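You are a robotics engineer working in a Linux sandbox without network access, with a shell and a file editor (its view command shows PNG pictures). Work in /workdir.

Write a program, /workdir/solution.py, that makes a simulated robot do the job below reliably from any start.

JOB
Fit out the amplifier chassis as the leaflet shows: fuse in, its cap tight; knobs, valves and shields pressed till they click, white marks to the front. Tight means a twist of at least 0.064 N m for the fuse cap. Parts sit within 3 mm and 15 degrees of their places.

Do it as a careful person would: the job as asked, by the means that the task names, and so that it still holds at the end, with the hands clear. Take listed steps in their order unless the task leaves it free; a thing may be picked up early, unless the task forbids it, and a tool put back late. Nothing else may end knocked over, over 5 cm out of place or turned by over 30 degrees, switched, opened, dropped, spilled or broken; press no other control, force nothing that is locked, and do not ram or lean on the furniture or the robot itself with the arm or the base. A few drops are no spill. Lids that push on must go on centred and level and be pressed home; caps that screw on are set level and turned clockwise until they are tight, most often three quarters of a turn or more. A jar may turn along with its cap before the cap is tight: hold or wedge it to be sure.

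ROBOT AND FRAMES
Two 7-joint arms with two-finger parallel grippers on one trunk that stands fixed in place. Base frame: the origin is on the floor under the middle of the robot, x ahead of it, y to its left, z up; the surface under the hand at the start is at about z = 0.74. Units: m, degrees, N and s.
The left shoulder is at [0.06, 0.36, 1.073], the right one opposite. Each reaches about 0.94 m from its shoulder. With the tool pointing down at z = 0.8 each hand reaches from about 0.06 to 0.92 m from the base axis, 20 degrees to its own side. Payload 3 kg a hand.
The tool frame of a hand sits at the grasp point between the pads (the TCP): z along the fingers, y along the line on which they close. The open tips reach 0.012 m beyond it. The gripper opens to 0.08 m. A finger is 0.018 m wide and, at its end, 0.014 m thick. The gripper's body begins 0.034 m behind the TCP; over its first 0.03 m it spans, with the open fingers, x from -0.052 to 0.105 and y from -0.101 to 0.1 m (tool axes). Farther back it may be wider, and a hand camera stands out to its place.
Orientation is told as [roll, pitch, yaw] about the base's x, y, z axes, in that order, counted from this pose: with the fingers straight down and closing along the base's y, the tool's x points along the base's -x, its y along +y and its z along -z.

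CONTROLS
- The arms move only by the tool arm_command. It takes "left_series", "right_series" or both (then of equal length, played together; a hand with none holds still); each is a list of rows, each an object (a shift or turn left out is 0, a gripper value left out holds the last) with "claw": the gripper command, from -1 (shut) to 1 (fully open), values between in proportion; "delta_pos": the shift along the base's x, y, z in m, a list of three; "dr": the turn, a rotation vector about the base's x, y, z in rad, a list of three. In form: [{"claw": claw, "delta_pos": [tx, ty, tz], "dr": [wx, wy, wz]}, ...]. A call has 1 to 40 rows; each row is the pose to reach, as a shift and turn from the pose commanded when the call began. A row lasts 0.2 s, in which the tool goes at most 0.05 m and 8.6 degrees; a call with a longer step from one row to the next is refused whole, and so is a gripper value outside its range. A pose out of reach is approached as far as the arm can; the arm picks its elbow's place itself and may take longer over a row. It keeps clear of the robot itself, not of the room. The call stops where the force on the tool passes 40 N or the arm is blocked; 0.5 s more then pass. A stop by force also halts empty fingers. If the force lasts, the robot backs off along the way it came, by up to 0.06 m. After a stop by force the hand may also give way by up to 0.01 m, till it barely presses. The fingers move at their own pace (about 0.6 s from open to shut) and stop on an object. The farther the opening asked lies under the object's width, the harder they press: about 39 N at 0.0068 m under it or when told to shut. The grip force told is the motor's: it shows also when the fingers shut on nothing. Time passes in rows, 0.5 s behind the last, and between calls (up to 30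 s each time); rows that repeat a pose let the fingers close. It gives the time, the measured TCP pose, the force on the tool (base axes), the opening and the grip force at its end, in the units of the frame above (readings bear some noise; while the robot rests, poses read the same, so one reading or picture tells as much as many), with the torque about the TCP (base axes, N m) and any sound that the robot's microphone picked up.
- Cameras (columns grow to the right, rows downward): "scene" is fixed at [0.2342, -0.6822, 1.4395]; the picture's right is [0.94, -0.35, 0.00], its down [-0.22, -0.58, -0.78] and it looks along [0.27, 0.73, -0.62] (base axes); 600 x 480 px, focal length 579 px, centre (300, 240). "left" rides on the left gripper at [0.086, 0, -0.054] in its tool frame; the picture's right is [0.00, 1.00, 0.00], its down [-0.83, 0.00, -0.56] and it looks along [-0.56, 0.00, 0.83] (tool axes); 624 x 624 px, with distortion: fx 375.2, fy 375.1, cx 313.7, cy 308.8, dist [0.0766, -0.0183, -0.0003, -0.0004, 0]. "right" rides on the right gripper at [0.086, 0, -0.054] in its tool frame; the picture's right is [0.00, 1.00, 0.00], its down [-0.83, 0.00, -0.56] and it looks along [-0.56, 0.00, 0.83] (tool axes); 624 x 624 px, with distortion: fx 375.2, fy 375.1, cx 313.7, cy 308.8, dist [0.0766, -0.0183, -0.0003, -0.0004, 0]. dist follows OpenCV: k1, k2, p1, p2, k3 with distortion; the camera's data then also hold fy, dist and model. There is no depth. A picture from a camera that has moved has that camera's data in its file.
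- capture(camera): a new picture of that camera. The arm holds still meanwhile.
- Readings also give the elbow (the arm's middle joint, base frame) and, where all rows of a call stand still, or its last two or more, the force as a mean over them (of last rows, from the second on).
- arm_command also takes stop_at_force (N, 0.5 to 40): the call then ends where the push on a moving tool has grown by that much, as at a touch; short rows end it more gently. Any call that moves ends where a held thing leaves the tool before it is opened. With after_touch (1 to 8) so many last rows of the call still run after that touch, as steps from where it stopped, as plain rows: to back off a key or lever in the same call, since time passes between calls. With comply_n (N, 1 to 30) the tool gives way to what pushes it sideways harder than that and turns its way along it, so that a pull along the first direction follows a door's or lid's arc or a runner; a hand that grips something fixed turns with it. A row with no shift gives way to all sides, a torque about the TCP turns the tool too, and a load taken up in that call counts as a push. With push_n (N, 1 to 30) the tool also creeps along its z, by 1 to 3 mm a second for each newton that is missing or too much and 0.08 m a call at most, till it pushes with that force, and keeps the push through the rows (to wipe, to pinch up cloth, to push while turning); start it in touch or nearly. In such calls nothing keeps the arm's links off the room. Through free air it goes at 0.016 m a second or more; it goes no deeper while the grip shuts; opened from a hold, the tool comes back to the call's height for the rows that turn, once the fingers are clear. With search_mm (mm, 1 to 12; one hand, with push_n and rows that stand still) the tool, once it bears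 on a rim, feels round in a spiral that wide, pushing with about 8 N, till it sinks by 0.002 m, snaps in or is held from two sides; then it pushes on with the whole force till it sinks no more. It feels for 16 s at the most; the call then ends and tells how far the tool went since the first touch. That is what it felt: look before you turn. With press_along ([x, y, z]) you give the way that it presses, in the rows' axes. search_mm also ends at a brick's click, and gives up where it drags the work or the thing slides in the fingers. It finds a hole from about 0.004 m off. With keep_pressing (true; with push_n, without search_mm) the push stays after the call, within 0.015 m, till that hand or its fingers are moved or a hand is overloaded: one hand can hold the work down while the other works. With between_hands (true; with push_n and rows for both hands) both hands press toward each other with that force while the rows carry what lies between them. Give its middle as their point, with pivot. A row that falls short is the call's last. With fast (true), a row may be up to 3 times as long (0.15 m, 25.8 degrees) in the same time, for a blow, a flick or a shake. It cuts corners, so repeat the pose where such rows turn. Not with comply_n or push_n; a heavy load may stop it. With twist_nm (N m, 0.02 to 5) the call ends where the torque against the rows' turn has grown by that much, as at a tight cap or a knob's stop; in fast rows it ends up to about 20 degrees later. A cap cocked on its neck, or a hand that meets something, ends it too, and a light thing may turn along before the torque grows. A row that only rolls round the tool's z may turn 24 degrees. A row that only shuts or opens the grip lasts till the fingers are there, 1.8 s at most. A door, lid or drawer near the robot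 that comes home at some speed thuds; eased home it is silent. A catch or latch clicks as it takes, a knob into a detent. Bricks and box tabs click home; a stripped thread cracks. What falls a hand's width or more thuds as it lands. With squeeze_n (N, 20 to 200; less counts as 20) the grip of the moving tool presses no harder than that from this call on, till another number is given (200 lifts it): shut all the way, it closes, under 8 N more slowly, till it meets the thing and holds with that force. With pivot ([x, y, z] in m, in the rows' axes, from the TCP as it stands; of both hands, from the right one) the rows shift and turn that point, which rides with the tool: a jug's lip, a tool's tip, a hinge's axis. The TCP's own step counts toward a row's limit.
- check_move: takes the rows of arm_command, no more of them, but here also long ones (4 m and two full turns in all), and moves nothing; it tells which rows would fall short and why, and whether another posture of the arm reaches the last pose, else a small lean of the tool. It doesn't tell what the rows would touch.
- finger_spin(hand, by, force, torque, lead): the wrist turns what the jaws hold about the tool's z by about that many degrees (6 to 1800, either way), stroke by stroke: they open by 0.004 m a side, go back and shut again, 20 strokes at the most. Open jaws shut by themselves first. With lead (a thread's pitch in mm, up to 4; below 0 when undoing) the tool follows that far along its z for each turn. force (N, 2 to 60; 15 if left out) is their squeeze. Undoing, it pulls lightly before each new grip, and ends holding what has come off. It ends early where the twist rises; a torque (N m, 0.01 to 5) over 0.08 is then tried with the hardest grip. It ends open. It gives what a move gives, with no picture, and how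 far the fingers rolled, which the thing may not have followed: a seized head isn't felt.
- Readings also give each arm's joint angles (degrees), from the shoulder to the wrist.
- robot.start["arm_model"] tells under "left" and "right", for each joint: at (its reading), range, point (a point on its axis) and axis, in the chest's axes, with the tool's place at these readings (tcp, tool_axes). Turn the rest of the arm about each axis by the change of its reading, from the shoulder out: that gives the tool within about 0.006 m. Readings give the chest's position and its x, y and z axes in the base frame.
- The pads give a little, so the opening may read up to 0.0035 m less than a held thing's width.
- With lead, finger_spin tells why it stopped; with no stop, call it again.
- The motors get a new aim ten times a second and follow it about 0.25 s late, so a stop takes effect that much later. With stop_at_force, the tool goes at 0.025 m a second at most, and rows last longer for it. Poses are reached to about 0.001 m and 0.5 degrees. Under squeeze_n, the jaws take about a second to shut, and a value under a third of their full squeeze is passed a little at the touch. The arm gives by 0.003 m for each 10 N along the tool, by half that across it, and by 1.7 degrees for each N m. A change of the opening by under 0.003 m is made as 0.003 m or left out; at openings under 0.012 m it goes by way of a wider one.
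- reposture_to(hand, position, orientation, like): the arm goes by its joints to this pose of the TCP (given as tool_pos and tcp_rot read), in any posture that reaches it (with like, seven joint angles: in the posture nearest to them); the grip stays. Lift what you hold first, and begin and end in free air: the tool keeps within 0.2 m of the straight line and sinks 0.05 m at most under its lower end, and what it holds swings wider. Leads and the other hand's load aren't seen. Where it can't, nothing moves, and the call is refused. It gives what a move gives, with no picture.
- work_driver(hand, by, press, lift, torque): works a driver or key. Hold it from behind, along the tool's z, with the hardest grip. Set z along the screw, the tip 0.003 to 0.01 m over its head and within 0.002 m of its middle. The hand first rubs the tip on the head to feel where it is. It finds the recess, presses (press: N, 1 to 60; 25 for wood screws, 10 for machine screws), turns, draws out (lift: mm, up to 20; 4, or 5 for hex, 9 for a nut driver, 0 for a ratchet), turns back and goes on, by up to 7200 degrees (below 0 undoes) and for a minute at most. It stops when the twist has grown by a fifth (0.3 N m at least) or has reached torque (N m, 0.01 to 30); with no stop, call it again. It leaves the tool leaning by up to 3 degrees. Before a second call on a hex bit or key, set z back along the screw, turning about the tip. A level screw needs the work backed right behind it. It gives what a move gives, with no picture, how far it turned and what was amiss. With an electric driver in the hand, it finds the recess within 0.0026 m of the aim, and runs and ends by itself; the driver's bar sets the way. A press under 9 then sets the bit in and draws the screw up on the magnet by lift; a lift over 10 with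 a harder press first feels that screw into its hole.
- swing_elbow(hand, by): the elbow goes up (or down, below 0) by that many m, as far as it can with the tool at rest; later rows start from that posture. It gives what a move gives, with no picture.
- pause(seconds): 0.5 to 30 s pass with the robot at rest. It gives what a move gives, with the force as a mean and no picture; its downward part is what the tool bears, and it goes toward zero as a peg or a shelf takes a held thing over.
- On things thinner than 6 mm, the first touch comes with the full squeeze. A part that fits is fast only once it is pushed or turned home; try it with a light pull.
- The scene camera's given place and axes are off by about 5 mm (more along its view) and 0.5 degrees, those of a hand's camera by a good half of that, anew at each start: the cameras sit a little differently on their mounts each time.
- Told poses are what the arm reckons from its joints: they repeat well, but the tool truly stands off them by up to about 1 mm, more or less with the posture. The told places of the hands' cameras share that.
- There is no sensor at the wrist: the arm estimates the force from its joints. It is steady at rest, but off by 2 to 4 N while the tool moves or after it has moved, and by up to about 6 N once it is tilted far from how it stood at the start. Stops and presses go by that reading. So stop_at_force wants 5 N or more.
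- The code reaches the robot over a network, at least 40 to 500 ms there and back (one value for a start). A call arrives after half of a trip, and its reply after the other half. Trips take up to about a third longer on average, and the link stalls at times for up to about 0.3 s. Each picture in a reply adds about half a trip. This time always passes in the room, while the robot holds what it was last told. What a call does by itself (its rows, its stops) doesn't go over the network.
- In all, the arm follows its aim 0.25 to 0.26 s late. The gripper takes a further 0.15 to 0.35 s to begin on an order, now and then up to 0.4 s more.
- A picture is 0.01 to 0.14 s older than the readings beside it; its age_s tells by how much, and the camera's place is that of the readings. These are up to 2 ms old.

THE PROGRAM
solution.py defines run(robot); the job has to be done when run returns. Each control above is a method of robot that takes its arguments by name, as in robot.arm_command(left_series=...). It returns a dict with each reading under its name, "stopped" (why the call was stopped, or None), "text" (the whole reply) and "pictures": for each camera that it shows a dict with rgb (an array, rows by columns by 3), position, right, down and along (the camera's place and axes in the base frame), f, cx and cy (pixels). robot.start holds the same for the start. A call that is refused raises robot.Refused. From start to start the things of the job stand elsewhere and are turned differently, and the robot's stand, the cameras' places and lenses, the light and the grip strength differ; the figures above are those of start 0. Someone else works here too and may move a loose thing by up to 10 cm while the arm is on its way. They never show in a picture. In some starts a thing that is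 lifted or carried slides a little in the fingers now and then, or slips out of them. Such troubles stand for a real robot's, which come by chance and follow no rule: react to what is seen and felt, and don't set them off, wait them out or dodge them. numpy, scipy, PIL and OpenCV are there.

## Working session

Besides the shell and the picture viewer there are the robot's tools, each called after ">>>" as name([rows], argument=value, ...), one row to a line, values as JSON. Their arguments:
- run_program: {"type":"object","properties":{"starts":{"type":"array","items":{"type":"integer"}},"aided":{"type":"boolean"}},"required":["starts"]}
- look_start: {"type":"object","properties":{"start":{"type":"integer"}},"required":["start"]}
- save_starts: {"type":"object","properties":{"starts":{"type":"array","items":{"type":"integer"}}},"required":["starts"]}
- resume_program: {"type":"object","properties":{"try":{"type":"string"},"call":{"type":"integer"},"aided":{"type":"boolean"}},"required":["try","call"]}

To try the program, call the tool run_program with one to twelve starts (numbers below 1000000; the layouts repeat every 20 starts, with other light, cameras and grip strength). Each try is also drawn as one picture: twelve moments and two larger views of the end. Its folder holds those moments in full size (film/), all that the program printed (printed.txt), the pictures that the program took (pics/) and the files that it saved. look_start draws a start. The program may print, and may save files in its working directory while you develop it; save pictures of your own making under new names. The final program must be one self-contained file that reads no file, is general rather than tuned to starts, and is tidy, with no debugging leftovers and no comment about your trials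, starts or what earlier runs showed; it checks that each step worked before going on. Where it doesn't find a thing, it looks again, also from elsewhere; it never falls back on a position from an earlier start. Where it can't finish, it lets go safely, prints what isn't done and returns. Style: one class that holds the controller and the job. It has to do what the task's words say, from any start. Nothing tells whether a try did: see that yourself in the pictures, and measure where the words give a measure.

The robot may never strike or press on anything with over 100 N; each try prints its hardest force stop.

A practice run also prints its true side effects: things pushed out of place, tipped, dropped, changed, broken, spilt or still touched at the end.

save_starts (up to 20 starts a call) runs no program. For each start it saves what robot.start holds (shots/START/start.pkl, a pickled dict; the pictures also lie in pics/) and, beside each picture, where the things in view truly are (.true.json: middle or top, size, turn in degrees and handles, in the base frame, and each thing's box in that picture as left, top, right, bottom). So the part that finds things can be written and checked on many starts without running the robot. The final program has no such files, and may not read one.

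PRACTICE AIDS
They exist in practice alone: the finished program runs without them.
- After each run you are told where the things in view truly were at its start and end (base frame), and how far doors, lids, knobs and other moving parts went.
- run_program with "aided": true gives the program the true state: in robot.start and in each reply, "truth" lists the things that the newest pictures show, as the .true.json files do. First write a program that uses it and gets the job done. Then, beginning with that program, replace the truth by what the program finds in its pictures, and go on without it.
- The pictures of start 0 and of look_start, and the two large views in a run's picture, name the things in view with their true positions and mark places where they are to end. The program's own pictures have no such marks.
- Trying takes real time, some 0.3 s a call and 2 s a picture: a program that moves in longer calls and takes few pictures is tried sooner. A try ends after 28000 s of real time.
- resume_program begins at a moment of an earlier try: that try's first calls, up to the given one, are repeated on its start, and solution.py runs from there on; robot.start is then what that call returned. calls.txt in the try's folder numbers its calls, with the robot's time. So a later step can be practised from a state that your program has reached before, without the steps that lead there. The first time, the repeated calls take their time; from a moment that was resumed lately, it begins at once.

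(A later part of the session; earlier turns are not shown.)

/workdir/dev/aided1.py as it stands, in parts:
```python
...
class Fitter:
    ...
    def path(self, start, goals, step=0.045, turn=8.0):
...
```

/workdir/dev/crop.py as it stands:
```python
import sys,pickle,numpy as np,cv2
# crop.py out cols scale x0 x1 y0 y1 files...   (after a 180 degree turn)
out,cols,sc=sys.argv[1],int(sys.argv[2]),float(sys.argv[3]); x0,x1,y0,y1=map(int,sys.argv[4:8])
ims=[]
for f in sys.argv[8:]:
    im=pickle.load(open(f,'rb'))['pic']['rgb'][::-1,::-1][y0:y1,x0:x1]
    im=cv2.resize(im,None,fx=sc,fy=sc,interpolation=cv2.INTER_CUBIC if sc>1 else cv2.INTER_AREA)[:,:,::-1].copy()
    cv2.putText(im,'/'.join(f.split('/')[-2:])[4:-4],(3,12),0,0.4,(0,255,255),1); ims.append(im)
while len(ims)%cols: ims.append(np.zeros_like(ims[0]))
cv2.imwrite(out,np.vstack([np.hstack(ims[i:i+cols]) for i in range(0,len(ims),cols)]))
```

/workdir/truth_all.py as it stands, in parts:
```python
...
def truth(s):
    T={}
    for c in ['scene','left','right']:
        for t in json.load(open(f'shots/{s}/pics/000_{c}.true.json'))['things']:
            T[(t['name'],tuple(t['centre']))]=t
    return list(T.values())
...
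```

View /tmp/a.png

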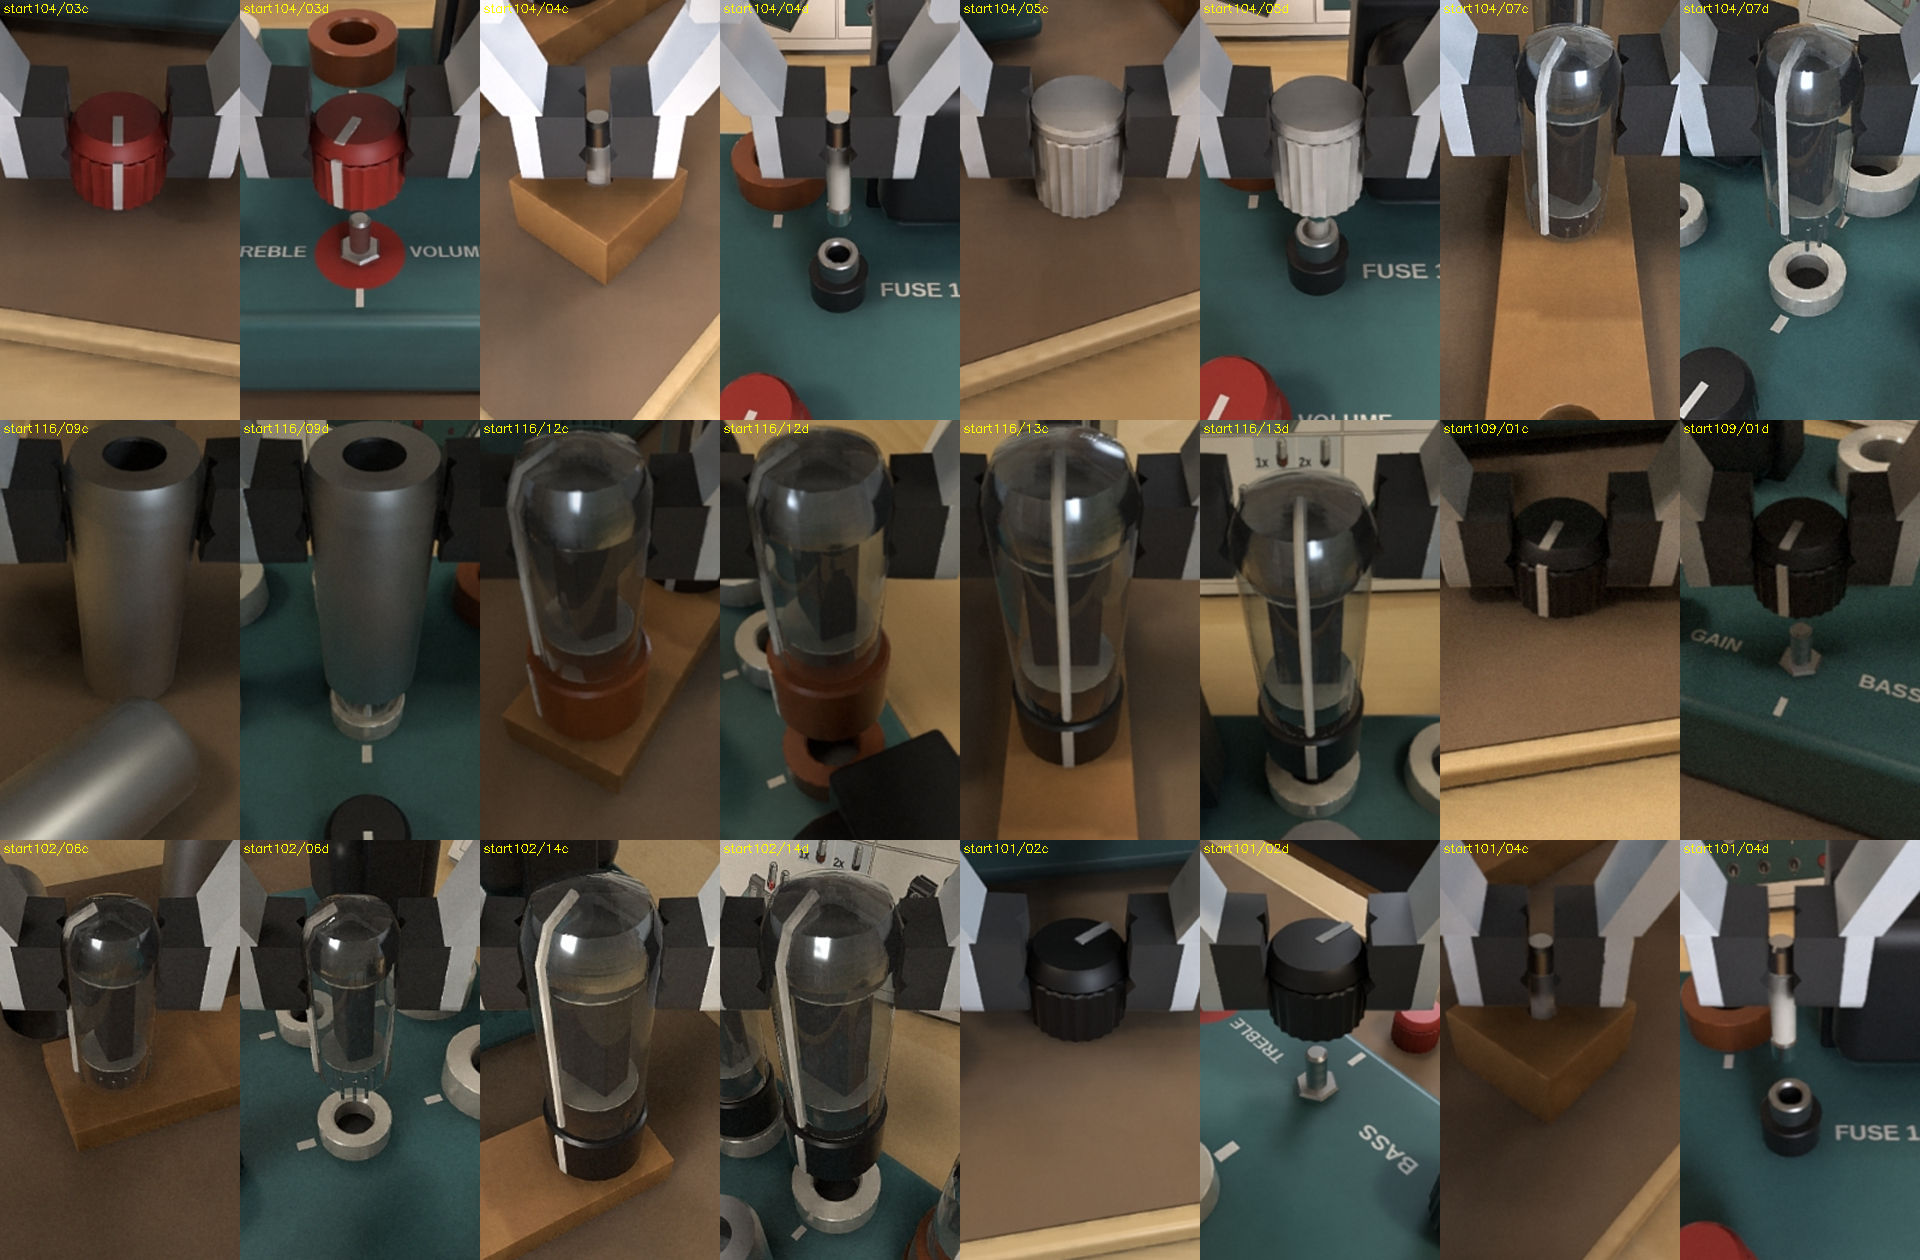

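View /tmp/b.png

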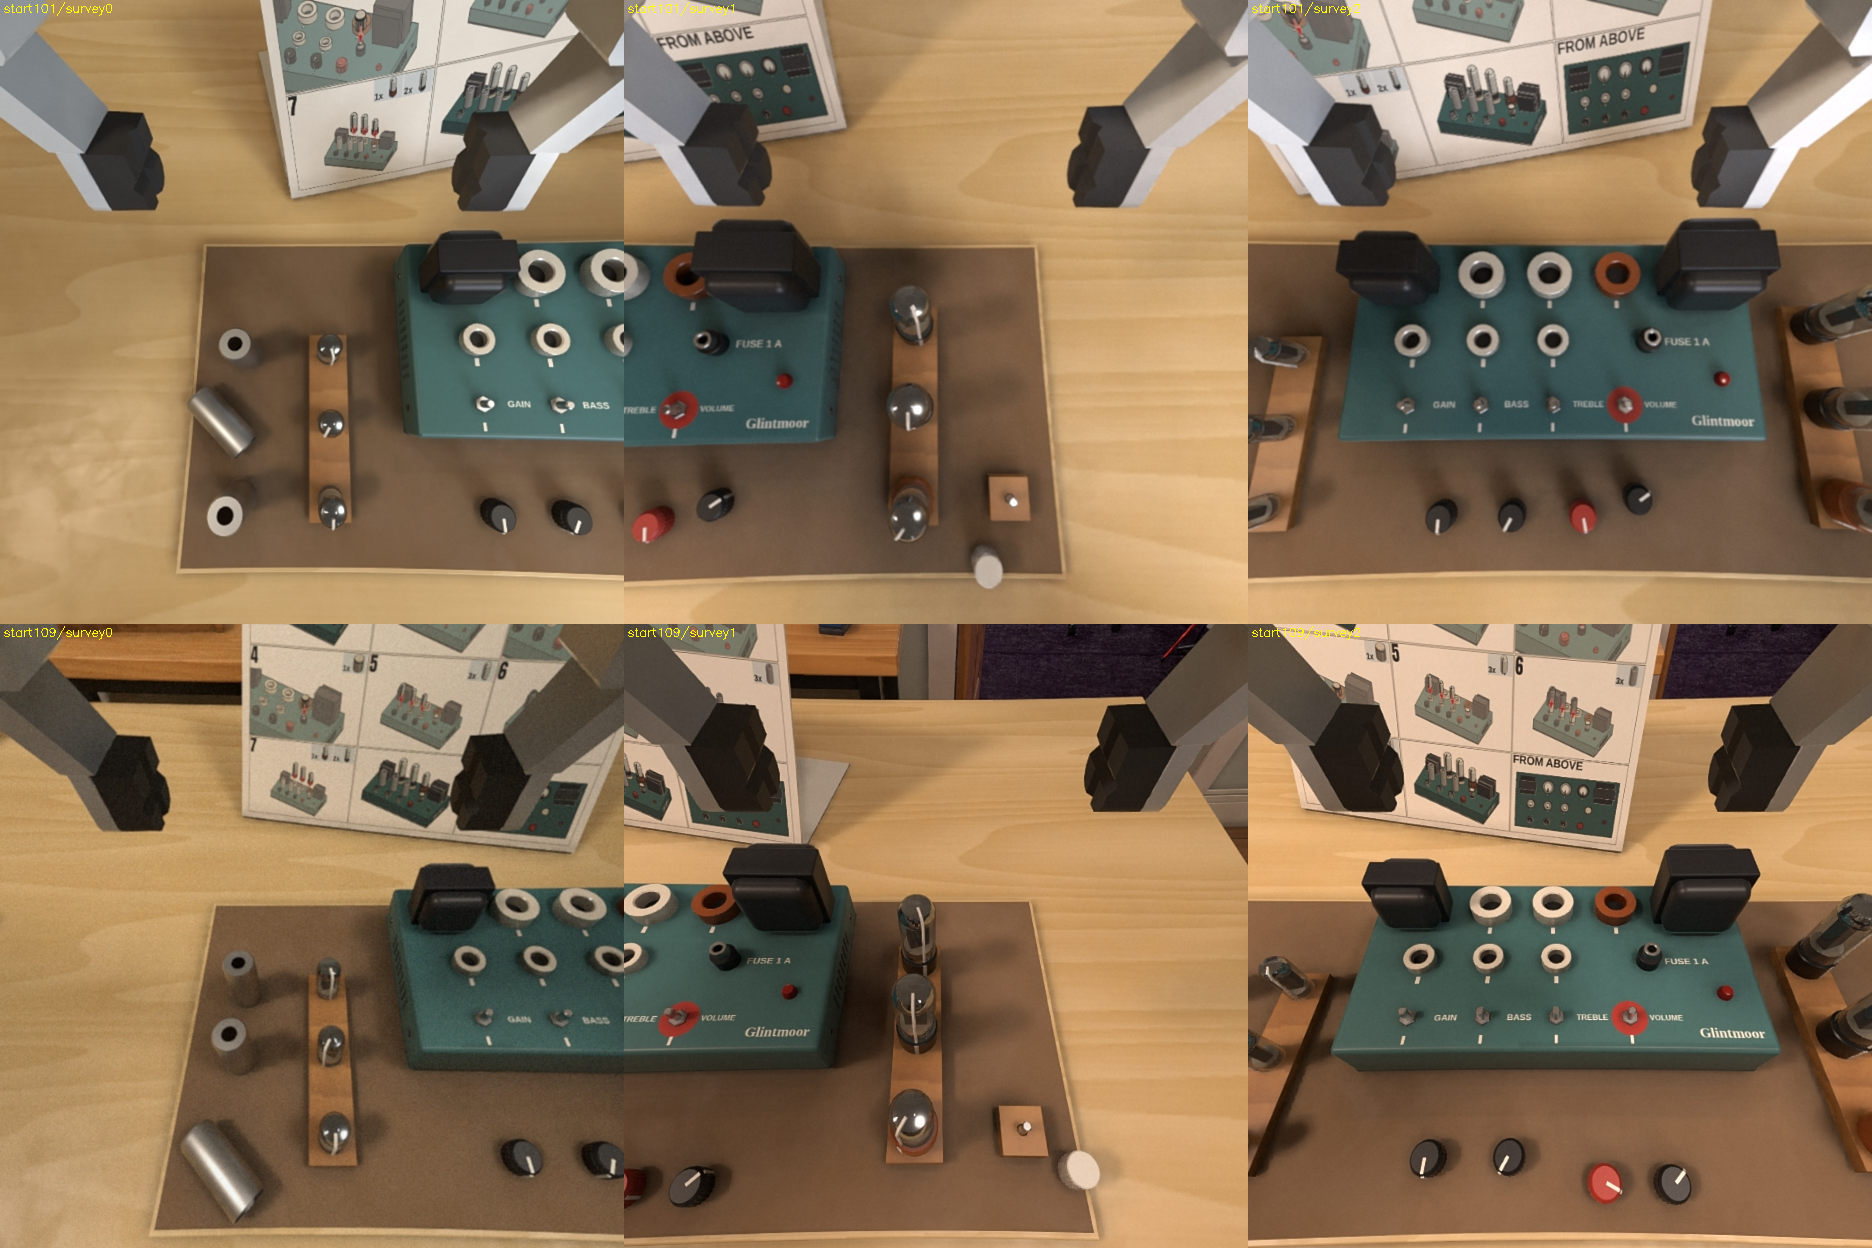

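```bash
cd /workdir && cat > dev/vis.py <<'EOF'
import pickle,glob,sys
from types import SimpleNamespace as Item
import cv2
import numpy as np
from scipy.optimize import least_squares
from scipy.spatial.transform import Rotation
np.set_printoptions(precision=2,suppress=True,linewidth=170)
FLIP = np.diag([-1.0, 1.0, -1.0])
TABLE, BOARD, RACK, PLATE = 0.740, 0.749, 0.765, 0.801
TICKS = np.array([(-0.0715, y) for y in (0.11, 0.055, 0, -0.055)] + [(-0.0232, y) for y in (0.11, 0.055, 0)] + [(0.02495, y) for y in (0.058, 0.003, -0.052)])
PAINT = 0.8017

def axes(rpy):
    return Rotation.from_euler("xyz", rpy, degrees=True).as_matrix() @ FLIP

def spin(angle):
    c, s = np.cos(np.radians(angle)), np.sin(np.radians(angle))
    return np.array([[c, -s], [s, c]])

def on(frame, points):
    return np.asarray(points) @ spin(frame[2]).T + frame[:2]

def make_view(p, lens=np.zeros(6)):
    u, _, v = np.linalg.svd(np.array([p["right"], p["down"], p["along"]], float).T)
    view = Item(rgb=p["rgb"], told_axes=u @ v, told_place=np.array(p["position"], float), focal=np.array([p["f"], p.get("fy", p["f"])]),
                centre=np.array([p["cx"], p["cy"]]), dist=np.array(p.get("dist", np.zeros(5)), float), cache={})
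    return mounted(view, lens)

def mounted(view, lens):
    view.place = view.told_place + view.told_axes @ lens[:3]
    view.axes = view.told_axes @ Rotation.from_rotvec(lens[3:]).as_matrix()
    return view

def project(view, points):
    q = (points - view.place) @ view.axes
    xy = q[..., :2] / np.maximum(q[..., 2:], 1e-3)
    x, y = xy[..., 0], xy[..., 1]
    r2 = np.minimum(x * x + y * y, 2.0)
    k1, k2, p1, p2, k3 = view.dist
    gain = 1 + r2 * (k1 + r2 * (k2 + r2 * k3))
    return np.stack([x * gain + 2 * p1 * x * y + p2 * (r2 + 2 * x * x), y * gain + 2 * p2 * x * y + p1 * (r2 + 2 * y * y)], -1) * view.focal + view.centre

def sample(image, pixels):
    flat = pixels.reshape(pixels.shape[0], -1, 2).astype(np.float32)
    return cv2.remap(image, flat, None, cv2.INTER_LINEAR).reshape(pixels.shape[:-1] + image.shape[2:])

def plane(frame, xs, ys, z):
    grid = on(frame, np.stack(np.meshgrid(xs, ys, indexing="ij"), -1))
    return np.concatenate([grid, np.full(grid.shape[:2] + (1,), z)], -1)

def find_chassis(views):
    step = 0.002
    xs, ys = np.arange(0.15, 1.05, step), np.arange(-0.6, 0.6, step)
    teal = np.zeros((len(xs), len(ys)), np.float32); count = np.zeros_like(teal)
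    for view in views:
        r, g, b = cv2.split(np.log(cv2.GaussianBlur(view.rgb, (0, 0), 1).astype(np.float32) + 10))
        pixels = project(view, plane(np.zeros(3), xs, ys, PLATE))
        teal += sample(np.clip(((g + b) / 2 - r) * 8 - 0.8, -1, 1), pixels)
        count += sample(np.ones_like(r), pixels)
    teal /= np.maximum(count, 1)
    best = (-np.inf, None)
    grid = plane(np.zeros(3), *[np.arange(-100, 101) * step] * 2, 0)[..., :2]
    for yaw in range(-30, 31, 3):
        p = grid @ spin(yaw)
        inside = (np.abs(p[..., 0]) < 0.078) & (np.abs(p[..., 1]) < 0.155)
        holes = np.zeros_like(inside)
        for x, y, r in [(-0.006, y, 0.012) for y in (0.11, 0.055, 0)] + [(0.048, y, 0.018) for y in (0.058, 0.003, -0.052)] + [(-0.055, -0.055, 0.013), (0.048, -0.12, 0.028), (0.049, 0.125, 0.024), (-0.006, -0.075, 0.008)]:
            holes |= np.hypot(p[..., 0] - x, p[..., 1] - y) < r
        template = (inside & ~holes) / (inside & ~holes).sum() - holes / holes.sum()
        match = cv2.filter2D(teal, -1, template.astype(np.float32), borderType=cv2.BORDER_CONSTANT)
        i, j = np.unravel_index(match.argmax(), match.shape)
        best = max(best, (match[i, j], (xs[i], ys[j], yaw)))
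    return best

def find_ticks(view, frame, reach):
    step = 0.00025
    xs, ys = np.arange(-18, 19) * step, np.arange(-14, 15) * step
    template = cv2.GaussianBlur(((np.abs(xs)[:, None] < 0.0031) & (np.abs(ys) < 0.0014)).astype(np.float32), (0, 0), 1.6)
    n = int(reach / step)
    found = []
    red = view.rgb[..., 0].astype(np.float32)
    for tick in TICKS:
        pixels = project(view, plane(frame, tick[0] + np.arange(-18 - n, 19 + n) * step, tick[1] + np.arange(-14 - n, 15 + n) * step, PAINT))
        middle = pixels[n + 18, n + 14]
        if not (15 < middle.min() and middle.max() < 609): continue
        m = cv2.matchTemplate(sample(red, pixels), template, cv2.TM_CCOEFF_NORMED)
        i, j = np.unravel_index(m.argmax(), m.shape)
        if m[i, j] > 0.85 and 0 < i < 2 * n and 0 < j < 2 * n:
            peak = [k - n + (a - c) / 2 / (a + c - 2 * b) for k, (a, b, c) in ((i, m[i - 1:i + 2, j]), (j, m[i, j - 1:j + 2]))]
            found.append((*tick, *project(view, np.r_[on(frame, tick + np.array(peak) * step), PAINT])))
    return np.array(found).reshape(-1, 4)

def misfit(view, frame, ticks):
    return (project(view, np.c_[on(frame, ticks[:, :2]), np.full(len(ticks), PAINT)]) - ticks[:, 2:]).ravel()

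def calibrate(views, frame):
    lens = np.zeros(6)
    for reach in (0.010, 0.003):
        seen = [find_ticks(mounted(v, lens), frame, reach) for v in views]
        def errors(x):
            return np.concatenate([misfit(mounted(v, x[:6]), x[6:], t) / 0.5 for v, t in zip(views, seen)] + [x[:3] / 0.004, x[3:6] / 0.008])
        fit = least_squares(errors, np.r_[lens, frame], loss="soft_l1", x_scale=[0.001] * 8 + [0.1])
        lens, frame = fit.x[:6], fit.x[6:]
    return lens, frame, sum(map(len, seen)), np.median(np.abs(fit.fun[:-6])) * 0.5

def load(f, lens=np.zeros(6)):
    d = pickle.load(open(f, 'rb')); v = make_view(d['pic'], lens); v.meta = d; v.file = f; return v
EOF
cat > dev/v1.py <<'EOF'
import sys; sys.path.insert(0,'dev'); sys.path.insert(0,'.')
from vis import *
from truth_all import truth
import time
for s in range(20):
    d=pickle.load(open(f'shots/{s}/start.pkl','rb')); c=[t for t in truth(s) if 'chassis' in t['name']][0]['centre']
    out=[]
    for cams in (['left'],['right'],['scene'],['left','right']):
        sc,fr=find_chassis([make_view(d['pictures'][k]) for k in cams]); out.append(f"{sc:.2f} {np.round((np.array(fr[:2])-c[:2])*1000)} {fr[2]}")
    print(s,' | '.join(out))
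cal={}
for r in sorted(glob.glob('runs/012*')):
    V=[load(f) for f in sorted(glob.glob(r+'/*.pkl')) if f[-5] in 'df' or 'survey' in f]
    c=[t for t in V[-1].meta['truth'] if 'chassis' in t['name']][0]['centre']
    print(r,[ (round(float(a),2),np.round((np.array(b[:2])-c[:2])*1000),b[2]) for a,b in [find_chassis([v]) for v in V[-3:]]])
    for h in ('left','right'):
        t=time.time(); lens,fr,n,e=calibrate([v for v in V if v.meta['hand']==h],np.r_[c[:2],0.])
        print('  ',h,lens[:3]*1000,np.degrees(lens[3:]),(fr[:2]-c[:2])*1000,round(fr[2],2),n,round(e,2),round(time.time()-t,1)); cal[r,h]=lens,fr
pickle.dump(cal,open('dev/cal.pkl','wb'))
EOF
python3 dev/v1.py
```

```text
0 1.12 [2. 2.] 0 | 0.76 [ 2. -4.] 0 | 1.30 [10. 14.] 0 | 1.49 [2. 0.] 0
1 0.87 [-4. -4.] 0 | 1.14 [2. 2.] 0 | 1.59 [  6. -10.] 0 | 1.33 [ 0. -2.] 0
2 1.43 [-2.  0.] 0 | 0.76 [ 0. -2.] 3 | 1.41 [18. -8.] 0 | 1.45 [ 0. -2.] 0
3 1.45 [-4.  0.] 0 | 0.80 [-2.  0.] 3 | 1.31 [  6. -34.] -3 | 1.50 [-2.  0.] 0
4 1.38 [ 4. -4.] 0 | 0.65 [2. 0.] 0 | 1.42 [2. 4.] 0 | 1.49 [ 2. -4.] 0
5 0.79 [0. 0.] 0 | 0.55 [  44. -120.] -3 | 1.52 [-2.  2.] 0 | 0.87 [0. 0.] 0
6 0.73 [ 2. -4.] 0 | 1.18 [-2. -2.] 0 | 1.44 [2. 6.] 0 | 1.44 [ 0. -2.] 0
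7 1.33 [2. 2.] 0 | 1.03 [2. 2.] 0 | 1.31 [ 4. -2.] 0 | 1.47 [2. 2.] 0
8 1.28 [ 8. -4.] 0 | 1.30 [8. 4.] 0 | 1.33 [12.  0.] 0 | 1.36 [6. 0.] 0
9 1.19 [ 2. -6.] 0 | 0.89 [6. 0.] 0 | 1.55 [-4. 16.] 0 | 1.18 [ 4. -4.] 0
10 0.74 [0. 4.] 0 | 1.34 [ 6. -2.] 0 | 1.23 [-8.  8.] 0 | 1.50 [4. 0.] 0
11 1.43 [-2. -4.] 0 | 1.03 [-2. -2.] 0 | 1.38 [ 4. -6.] 0 | 1.48 [-2. -2.] 0
12 0.68 [2. 2.] 0 | 0.74 [ 0. -4.] 0 | 1.33 [0. 8.] 0 | 1.35 [2. 0.] 0
13 1.02 [ 8. -6.] 0 | 0.81 [ 4. -4.] 0 | 1.55 [ -4. -12.] 0 | 1.43 [ 8. -6.] 0
14 0.70 [38. 56.] 30 | 0.60 [0. 4.] 0 | 1.55 [ 0. 14.] 0 | 1.20 [ 0. -2.] 0
15 0.61 [ 0. -4.] 0 | 1.21 [2. 0.] 0 | 1.34 [ 8. -2.] 0 | 1.43 [ 0. -2.] 0
16 0.92 [ 0. -2.] 0 | 0.62 [ -22. -172.] -12 | 1.37 [-12.   8.] 0 | 1.25 [0. 0.] 0
17 1.48 [4. 2.] 0 | 1.02 [ 0. -6.] 0 | 1.28 [ 6. -6.] 0 | 1.46 [4. 2.] 0
18 0.59 [  4. 104.] 27 | 1.13 [2. 0.] 0 | 1.21 [28. 34.] 0 | 1.48 [ 0. -2.] 0
19 1.45 [4. 4.] 0 | 0.62 [ 0. -2.] 0 | 1.32 [-12.   8.] 0 | 1.39 [4. 4.] 0
runs/012_start101 [(0.8, array([-4., -2.]), 0), (0.72, array([-2.,  6.]), 0), (1.56, array([-2.,  4.]), 0)]
   left [-0.84  1.74 -0.4 ] [-0.25  0.25 -0.09] [-0.41 -0.17] 0.01 134 0.42 0.6
   right [-3.28  0.67  2.44] [-0.43 -0.17 -0.05] [-0.71  0.05] -0.15 39 0.21 0.2
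runs/012_start102 [(0.83, array([ 4., -2.]), 0), (0.8, array([2., 0.]), 0), (1.49, array([2., 2.]), 0)]
   left [ 1.16 -1.92 -1.89] [0.1  0.01 0.18] [-0.64  0.26] 0.08 61 0.18 0.4
   right [-1.84  0.25 -3.53] [-0.04 -0.08  0.04] [ 0.81 -0.1 ] -0.11 110 0.32 0.5
runs/012_start103 [(0.79, array([ 2., -2.]), 0), (0.76, array([0., 0.]), 0), (1.56, array([2., 0.]), 0)]
   left [ 2.51 -0.47 -2.27] [ 0.33  0.05 -0.3 ] [0.59 0.68] -0.02 139 0.23 0.5
   right [1.06 0.08 1.57] [-0.09 -0.07 -0.02] [-0.06 -0.18] 0.02 38 0.13 0.2
runs/012_start104 [(0.75, array([30., 58.]), 21), (0.77, array([-2., -4.]), 3), (1.43, array([0., 0.]), 0)]
   left [ 1.07 -0.07  1.59] [ 0.05  0.27 -0.08] [0.79 0.27] 0.04 73 0.43 0.3
   right [-0.17  2.13 -3.86] [-0.04 -0.02  0.14] [ 0.35 -0.48] -0.06 82 0.29 0.3
runs/012_start109 [(0.83, array([0., 0.]), 0), (0.7, array([4., 6.]), 0), (1.41, array([6., 2.]), 0)]
   left [-0.    0.17 -3.18] [-0.08 -0.01 -0.07] [-0.62 -1.65] -0.05 98 0.24 0.5
   right [ 0.26 -2.31  5.85] [ 0.11 -0.25  0.2 ] [ 1.04 -0.17] -0.18 68 0.26 0.4
runs/012_start116 [(0.8, array([ 4., -4.]), 0), (0.68, array([0., 6.]), 0), (1.51, array([0., 2.]), 0)]
   left [ 2.45 -1.85  2.71] [ 0.46  0.13 -0.36] [ 1.12 -0.33] 0.03 113 0.33 0.7
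   right [-3.38  0.45  5.76] [-0.16  0.05  0.11] [-0.14 -1.11] -0.13 48 0.13 0.3
```

```bash
cd /workdir && python3 dev/crop.py /tmp/a.png 5 2.9 245 375 70 380 runs/012_start104/{03d,04d,05d,06d,13d}.pkl runs/012_start103/{01d,07d,09d,12d,14d}.pkl
```

```text
(no output)
```

View /tmp/a.png

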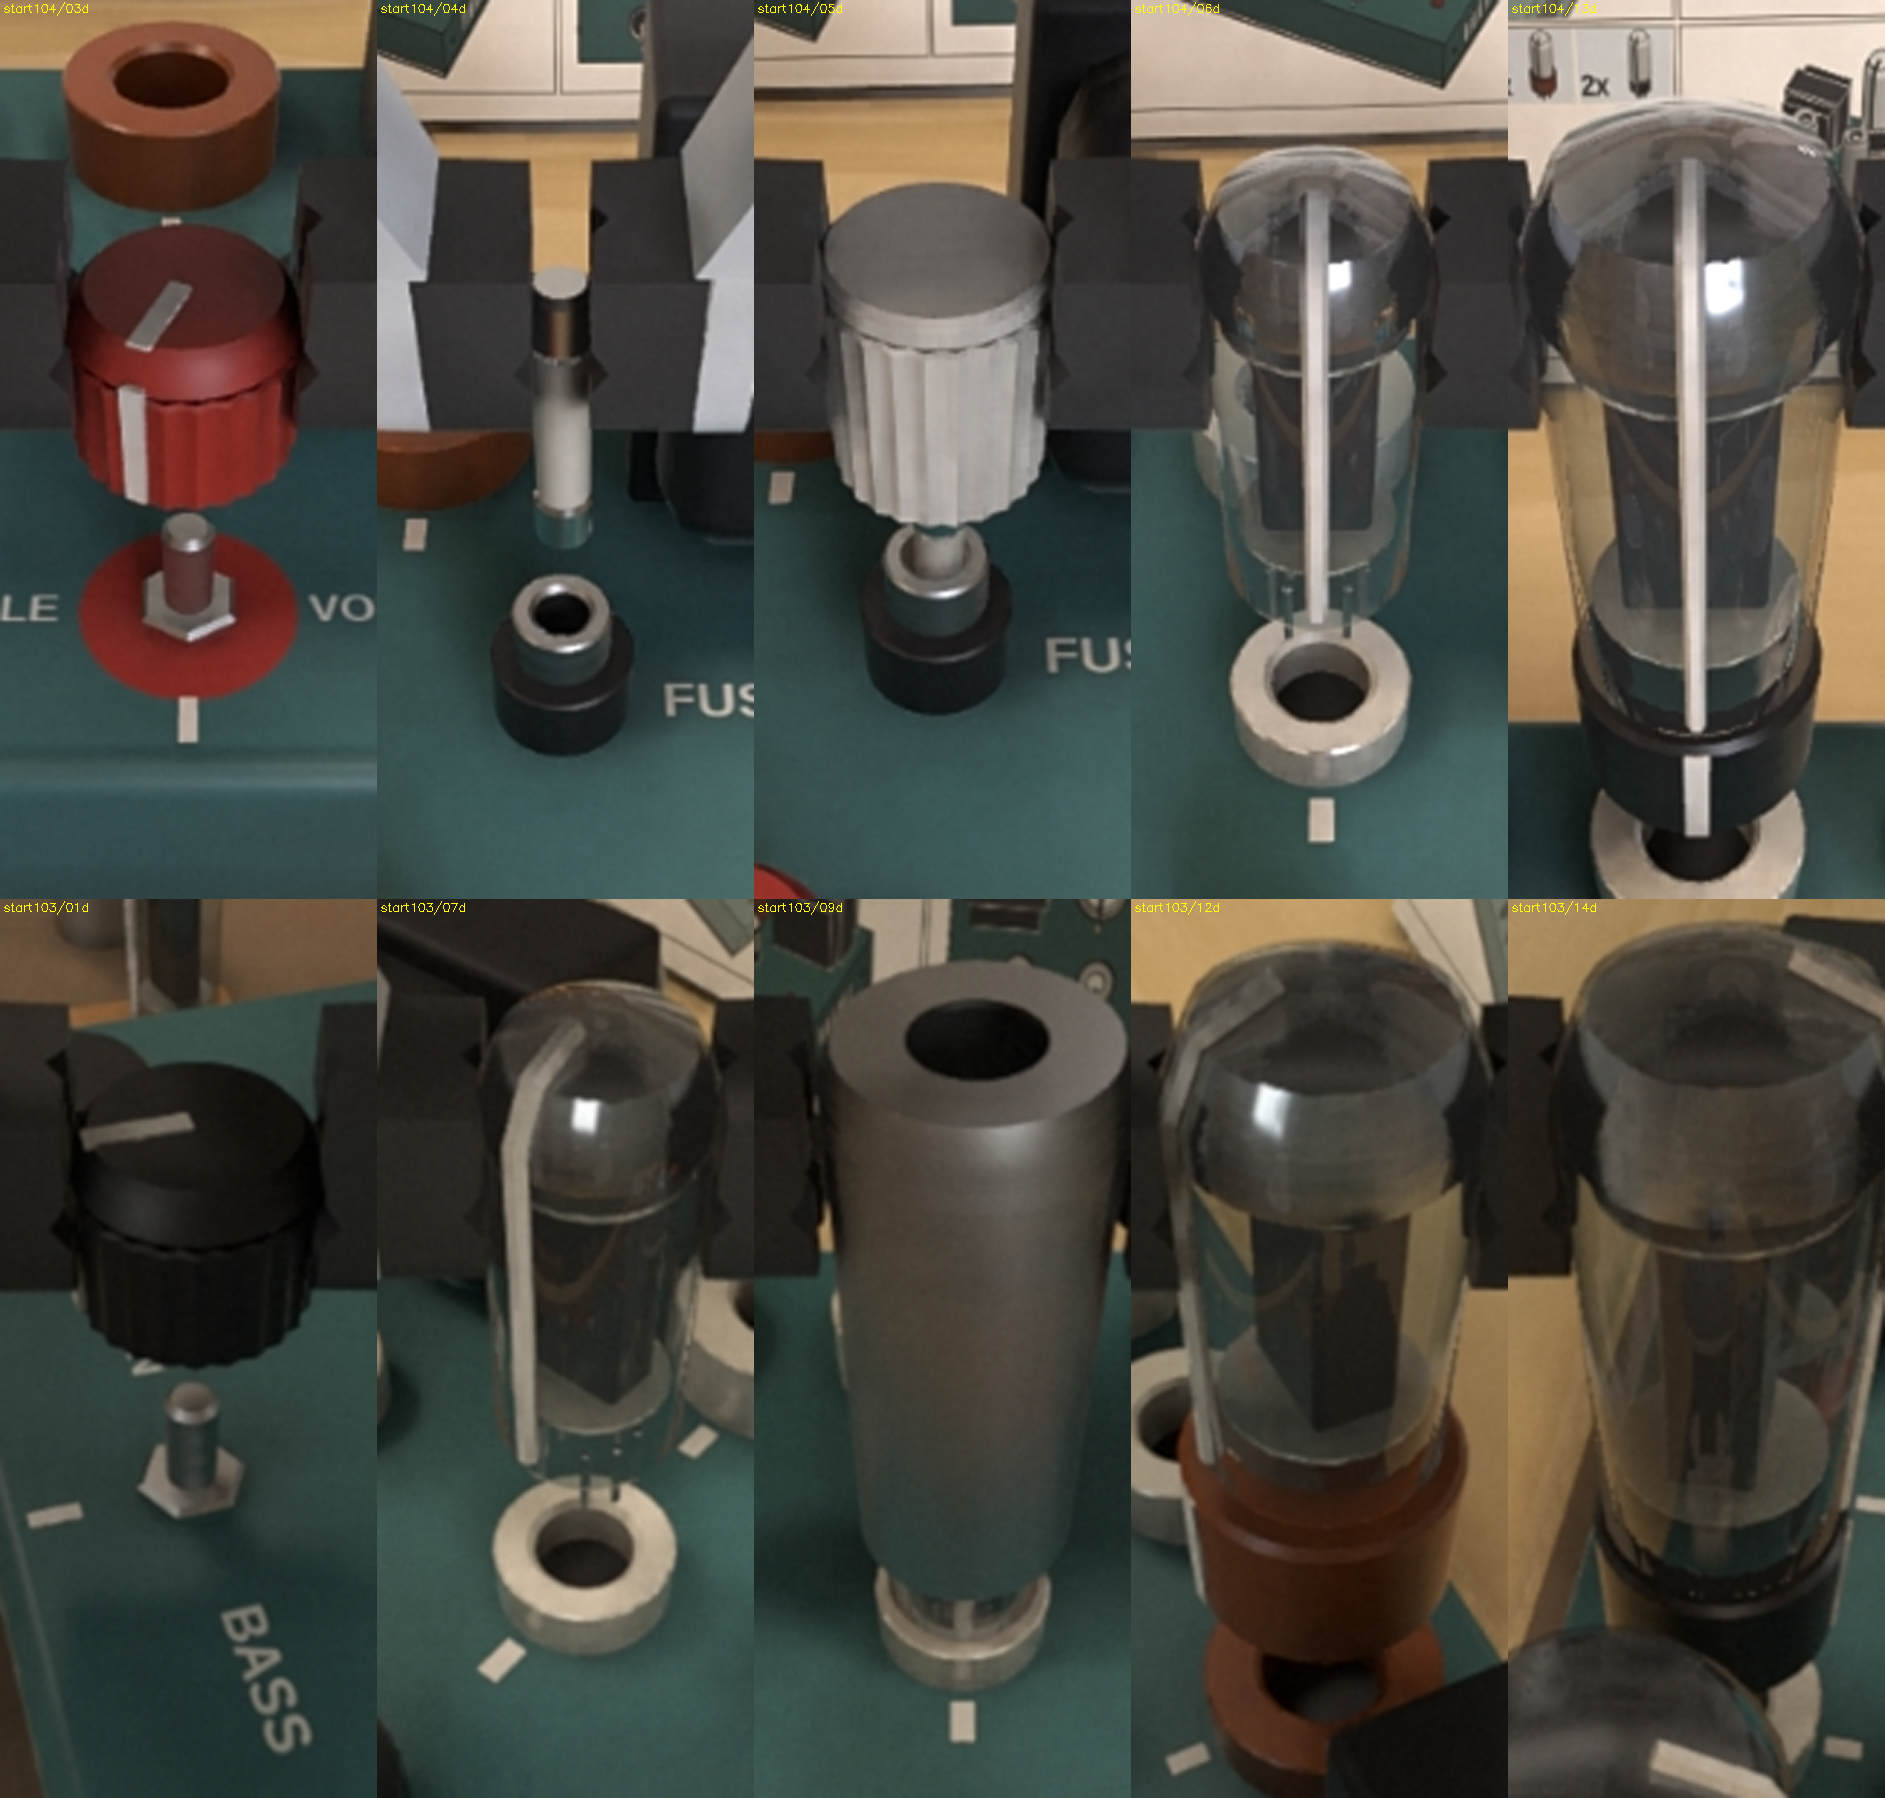

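```bash
cd /workdir && cat > dev/model.py <<'EOF'
from vis import *
MOUNT = np.eye(4)
MOUNT[:3, :3] = np.array([[0, 1, 0], [-0.8258, 0, -0.5640], [-0.5640, 0, 0.8258]]).T
MOUNT[:3, 3] = (0.0864, 0, -0.0545)

def shape(outline, rims, marks=(), holes=()):
    """outline: (r,h) mm from foot centre to top centre; rims: nodes that show as a line; marks: (width, polyline)"""
    nodes = np.array(outline, float) / 1000
    runs = np.diff(nodes, axis=0)
    sizes = np.linalg.norm(runs, axis=1)
    normals = runs[:, ::-1] * (1, -1) / sizes[:, None]
    step = np.sqrt(nodes[:, 0].max() * nodes[:, 1].max()) / 8
    sides, rings, paint = [], [], []
    for k, (run, size, normal) in enumerate(zip(runs, sizes, normals)):
        n = int(size / step + 1)
        if normal[0] > 0.2:
            sides += [(*(nodes[k] + run * (i + 0.5) / n), *normal, side, size / n / step) for i in range(n) for side in (-1, 1)]
        if k:
            n = max(int(2 * np.pi * nodes[k, 0] / step), 12)
            rings += [(*nodes[k], *normals[k - 1], *normal, 2 * np.pi * (i + 0.5) / n, 2 * np.pi * nodes[k, 0] / n / step, k in rims, k in holes) for i in range(n)]
    for width, line in marks:
        line, half = np.array(line, float) / 1000, width / 2000
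        for k, (a, b) in enumerate(zip(line, line[1:])):
            size = np.linalg.norm(b - a); n = int(size / step * 1.5 + 1); dr, dh = (b - a) / size
            paint += [((a + (b - a) * (i + 0.5) / n)[0], side * half, (a + (b - a) * (i + 0.5) / n)[1], side * dr, 0, side * dh, dh, 0, -dr, size / n / step) for i in range(n) for side in (-1, 1)]
            paint += [(p[0], 0, p[1], 0, side, 0, dh, 0, -dr, 0.8) for p, side, end in ((a, 1, k == 0), (b, -1, k == len(line) - 2)) if end]
    return Item(sides=np.array(sides).T, rings=np.array(rings, float).T, paint=np.array(paint).reshape(-1, 10))

def probes(form, poses, eye):
    local = np.einsum("ki,kij->kj", eye - poses[:, :3, 3], poses[:, :3, :3])
    away, facing, level = np.hypot(local[:, :1], local[:, 1:2]) + 1e-9, np.arctan2(local[:, 1:2], local[:, :1]), local[:, 2:]
    r, h, nr, nh, side, size = form.sides
    cosine = (r * nr + (h - level) * nh) / (away * nr)
    a = facing + side * np.arccos(np.clip(cosine, -1, 1))
    c, s, zero = np.cos(a), np.sin(a), np.zeros_like(a)
    points, tangents = [np.stack([r * c, r * s, h + zero], -1)], [np.stack([-nh * c, -nh * s, nr + zero], -1)]
    weights, signs = [size * (np.abs(cosine) < 1)], [0 * r]
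    r, h, ar, ah, br, bh, angle, size, rim, hole = form.rings
    below, above = [n * (away * np.cos(angle) - r) + m * (level - h) > 0 for n, m in ((ar, ah), (br, bh))]
    c, s, zero = np.cos(facing + angle), np.sin(facing + angle), 0 * below
    points.append(np.stack([r * c, r * s, h + zero], -1))
    tangents.append(np.stack([-s, c, zero], -1))
    weights.append(size * np.where(rim > 0, below | above, below != above))
    signs.append(-hole * np.sign(ah))
    if len(form.paint):
        sight = local[:, None] - form.paint[:, :3]
        points.append(np.broadcast_to(form.paint[:, :3], sight.shape))
        tangents.append(np.broadcast_to(form.paint[:, 3:6], sight.shape))
        weights.append(2 * form.paint[:, 9] * np.clip((sight * form.paint[:, 6:9]).sum(-1) / np.linalg.norm(sight, axis=-1) * 4, 0, 1))
        signs.append(np.ones(len(form.paint)))
    turn = poses[:, :3, :3].transpose(0, 2, 1)
    return np.concatenate(points, 1) @ turn + poses[:, None, :3, 3], np.concatenate(tangents, 1) @ turn, np.concatenate(weights, 1), np.concatenate(signs)

def finger_mask(view, opening):
    tool = np.eye(4); tool[:3, :3] = view.told_axes; tool[:3, 3] = view.told_place
    view.tool = tool = tool @ np.linalg.inv(MOUNT)
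    mask = np.ones(view.rgb.shape[:2], np.float32)
    pad = [(x, y, z) for x in (-0.009, 0.009) for y in (0, 0.0145) for z in (-0.005, 0.012)]
    link = [(x, y, z) for x in (-0.0105, 0.0105) for y, z in ((0.007, 0), (0.0145, 0), (0.016, -0.022), (0.027, -0.018), (0.016, -0.045), (0.027, -0.045))]
    for side in (-1, 1):
        for block in (pad, link):
            pixels = project(view, (np.array(block) + (0, opening / 2, 0)) * (1, side, 1) @ tool[:3, :3].T + tool[:3, 3])
            cv2.fillConvexPoly(mask, cv2.convexHull(pixels.round().astype(np.int32)), 0)
    mask[-30:] = 0
    view.free = cv2.GaussianBlur(cv2.erode(mask, np.ones((7, 7)), borderValue=0), (0, 0), 1)

def smooth(view, blur):
    if blur not in view.cache:
        view.cache[blur] = cv2.GaussianBlur(view.rgb.astype(np.float32), (0, 0), blur)
    return view.cache[blur]

def evidence(view, form, poses, blur):
    points, tangents, weights, signs = probes(form, poses, view.place)
    pixels = project(view, points)
    run = project(view, points + tangents * 0.001) - pixels
    across = run[..., ::-1] * (1, -1) / (np.linalg.norm(run, axis=-1, keepdims=True) + 1e-9) * blur * 1.2
    image = smooth(view, blur)
    step = sample(image, pixels + across) - sample(image, pixels - across)
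    contrast = np.where(signs != 0, np.maximum(signs * step[..., 1:].mean(-1), 0), np.sqrt((step * step).mean(-1)))
    sight = points - view.place
    weights = weights * np.linalg.norm(np.cross(sight, tangents), axis=-1) / np.linalg.norm(sight, axis=-1) * sample(view.free, pixels)
    return np.log1p(np.minimum(contrast, 60) / 3), weights, pixels, across, signs

def agreement(views, form, poses, blur):
    total = 0
    for view in views:
        strength, weights = evidence(view, form, poses, blur)[:2]
        total = total + ((strength - 0.9) * weights).sum(1)
    return total

RNG = np.random.default_rng(0)
def climb(score, start, spread, blurs=(3, 3, 2, 2, 1.3, 1.3, 0.8, 0.8, 0.8, 0.8), n=120):
    best, root = np.array(start, float), np.diag(spread)
    for blur in blurs:
        noise = RNG.standard_normal((n // 2, len(best))) @ root
        trials = best + np.vstack([noise, -noise])
        elite = trials[np.argsort(-score(trials, blur))[:n // 6]]
        steps = elite - best
        root = np.linalg.cholesky(0.75 * steps.T @ steps / len(steps) + 0.25 * root.T @ root).T
        best = elite.mean(0)
    return best, score(best[None], blurs[-1])[0]

def nudged(pose, x, pivot=0.0):
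    """x: shift (mm, base), lean about base x,y (deg), spin (deg)"""
    x = np.atleast_2d(x)
    out = np.tile(pose, (len(x), 1, 1))
    lean = Rotation.from_rotvec(np.c_[x[:, 3:5], 0 * x[:, 0]], degrees=True).as_matrix()
    out[:, :3, :3] = lean @ pose[:3, :3] @ Rotation.from_euler("z", x[:, 5], degrees=True).as_matrix()
    out[:, :3, 3] += x[:, :3] / 1000 + pivot * (pose[:3, 2] - out[:, :3, 2])
    return out

def standing(foot, mark):
    pose = np.eye(4); pose[:2, :2] = spin(mark); pose[:3, 3] = foot; return pose

def draw(view, form, pose, scale=3, size=None):
    st, w, px, ac, sg = evidence(view, form, pose[None], 0.8)
    px, w, ac = px[0], w[0], ac[0]
    c = (px.min(0) + px.max(0)) / 2
    if size is None: size = (px.max(0) - px.min(0) + 24).astype(int)
    o = (c - np.array(size) / 2)
    M = np.array([[scale, 0, -o[0] * scale], [0, scale, -o[1] * scale]], np.float32)
    im = cv2.warpAffine((view.rgb / 255.) ** 0.7 * 255 * (0.6 + 0.4 * view.free[..., None]), M, (int(size[0] * scale), int(size[1] * scale)), flags=cv2.INTER_CUBIC).clip(0, 255).astype(np.uint8)
    for p, ww, s in zip(px, w, sg):
        if ww > 0.05: cv2.circle(im, tuple(((p - o) * scale * 16).astype(int)), 18, (255, 0, 255) if s else (0, 255, 0), -1, cv2.LINE_AA, 4)
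    return im[::-1, ::-1, ::-1].copy()

def sheet(ims, cols, out):
    h, w = max(i.shape[0] for i in ims), max(i.shape[1] for i in ims)
    ims = [cv2.copyMakeBorder(i, 0, h - i.shape[0], 0, w - i.shape[1], 0) for i in ims]
    while len(ims) % cols: ims.append(np.zeros_like(ims[0]))
    cv2.imwrite(out, np.vstack([np.hstack(ims[i:i + cols]) for i in range(0, len(ims), cols)]))
EOF
cat > dev/dims.py <<'EOF'
from model import *
def valve(p,base):
    R,L,r1,h1,r2,h2,hg,hb=p[:8]
    top=[(R,hg),(R,h1-(r2*0+p[8])),(r1,h1),(r2,h2),(0,L)]
    line=[(R+p[9],p[10]),(R+p[9],h1-p[8]),(r1+p[9],h1+p[9]/2),(p[11],L+p[12])]
    if not base: return dict(outline=[(0,hb),(R,hb)]+top,rims=(1,2),marks=[(p[13],line)])
    Rb,ht,w=p[14:17]
    return dict(outline=[(0,hb),(Rb,hb),(Rb,ht),(R,ht+1.5)]+top,rims=(1,2,4),marks=[(p[13],line),(w,[(Rb+p[17],hb+p[18]),(Rb+p[17],ht-p[19])])])
DIMS={
 'knob':([10.5,12,10.5,14.5,8.7,17,2.0,0.5,8.8,0.3,10.9,0.5,12,2.0],lambda p:dict(outline=[(0,0),(p[0],0),(p[0],p[1]),(p[2],p[3]),(p[4],p[5]),(0,p[5])],rims=(1,4),marks=[(p[6],[(p[8],p[5]+p[9]),(p[7],p[5]+p[9])]),(p[13],[(p[10],p[11]),(p[10],p[12])])])),
 'fuse':([3.0,6,26,32,0.01],lambda p:dict(outline=[(0,p[4]),(p[0],p[4]),(p[0],p[1]),(p[0],p[2]),(p[0],p[3]),(0,p[3])],rims=(1,2,3,4))),
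 'cap':([10.2,20,9.8,23.4,7,0.01],lambda p:dict(outline=[(0,p[5]),(p[4],p[5]),(p[0],p[5]),(p[0],p[1]),(p[2],p[3]),(0,p[3])],rims=(1,2,3,4))),
 'shield':([14.4,59,13,61,6,12.8,0.01],lambda p:dict(outline=[(0,p[6]),(p[5],p[6]),(p[0],p[6]),(p[0],p[1]),(p[2],p[3]),(p[4],p[3]),(0,p[3])],rims=(1,2,4,5),holes=(1,5))),
 'small':([10,53.5,8,50.5,4,52.7,39,7,4,0.5,9,1.5,0.3,1.7],lambda p:valve(p,0)),
 'rect':([13,82.5,10.5,78,5,81.5,63,11,6,0.5,30,2,0.3,2.0,15.5,26,2.5,0.3,0.5,2],lambda p:valve(p,1)),
 'power':([14.5,98.5,11.5,93.5,6,97.3,76,11,6,0.5,28,2,0.3,2.0,15.5,25,2.5,0.3,0.5,2],lambda p:valve(p,1)),
}
IDX={'knob':([0,1,2,3],'pointer',16.5),'fuse':([4],'long fuse',32),'cap':([5],'fuse cap',23.5),'small':([6,7,8],'small valve',54),'shield':([9,10,11],'shield',61),'rect':([12],'rectifier',83),'power':([13,14],'power',99)}
CAL=pickle.load(open('dev/cal.pkl','rb'))
def instances(kind,tags='acdf'):
    out=[]
    for r in sorted(glob.glob('runs/012*')):
        for n in IDX[kind][0]:
            for tag in tags:
                f=f'{r}/{n:02d}{tag}.pkl'
                if not glob.glob(f) or (r[-3:]=='104' and n in(9,10,11,14)): continue
                v=load(f); mounted(v,CAL[r,v.meta['hand']][0]); finger_mask(v,v.meta['w'])
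                T=[t for t in v.meta['truth'] if IDX[kind][1] in t['name']]
                if not T: continue
                t=min(T,key=lambda t:np.linalg.norm(np.array(t['centre'][:2])-v.meta['pose'][:2]))
                if np.linalg.norm(np.array(t['centre'][:2])-v.meta['pose'][:2])>0.006 or t['tilt']>3: continue
                out.append((v,standing(np.r_[t['centre'][:2],t['foot_top_z'][0]],t['yaw']+270)))
    return out
EOF
cat > dev/v2.py <<'EOF'
import sys; sys.path.insert(0,'dev')
from dims import *
ims=[]
for k in DIMS:
    I=instances(k,'d'); f=shape(**DIMS[k][1](DIMS[k][0])); print(k,len(I),f.sides.shape,f.rings.shape,f.paint.shape)
    for v,p in [i for i in I if 'start104' in i[0].file or 'start103' in i[0].file][-2:]: ims.append(draw(v,f,p,2.2,(120,290)))
sheet(ims,7,'/tmp/a.png')
EOF
python3 dev/v2.py
```

```text
knob 23 (6, 24) (10, 149) (42, 10)
fuse 6 (6, 54) (10, 60) (0, 10)
cap 4 (6, 26) (10, 119) (0, 10)
shield 11 (6, 34) (10, 103) (0, 10)
small 18 (6, 38) (10, 92) (56, 10)
rect 6 (6, 40) (10, 122) (58, 10)
power 11 (6, 44) (10, 118) (64, 10)
```

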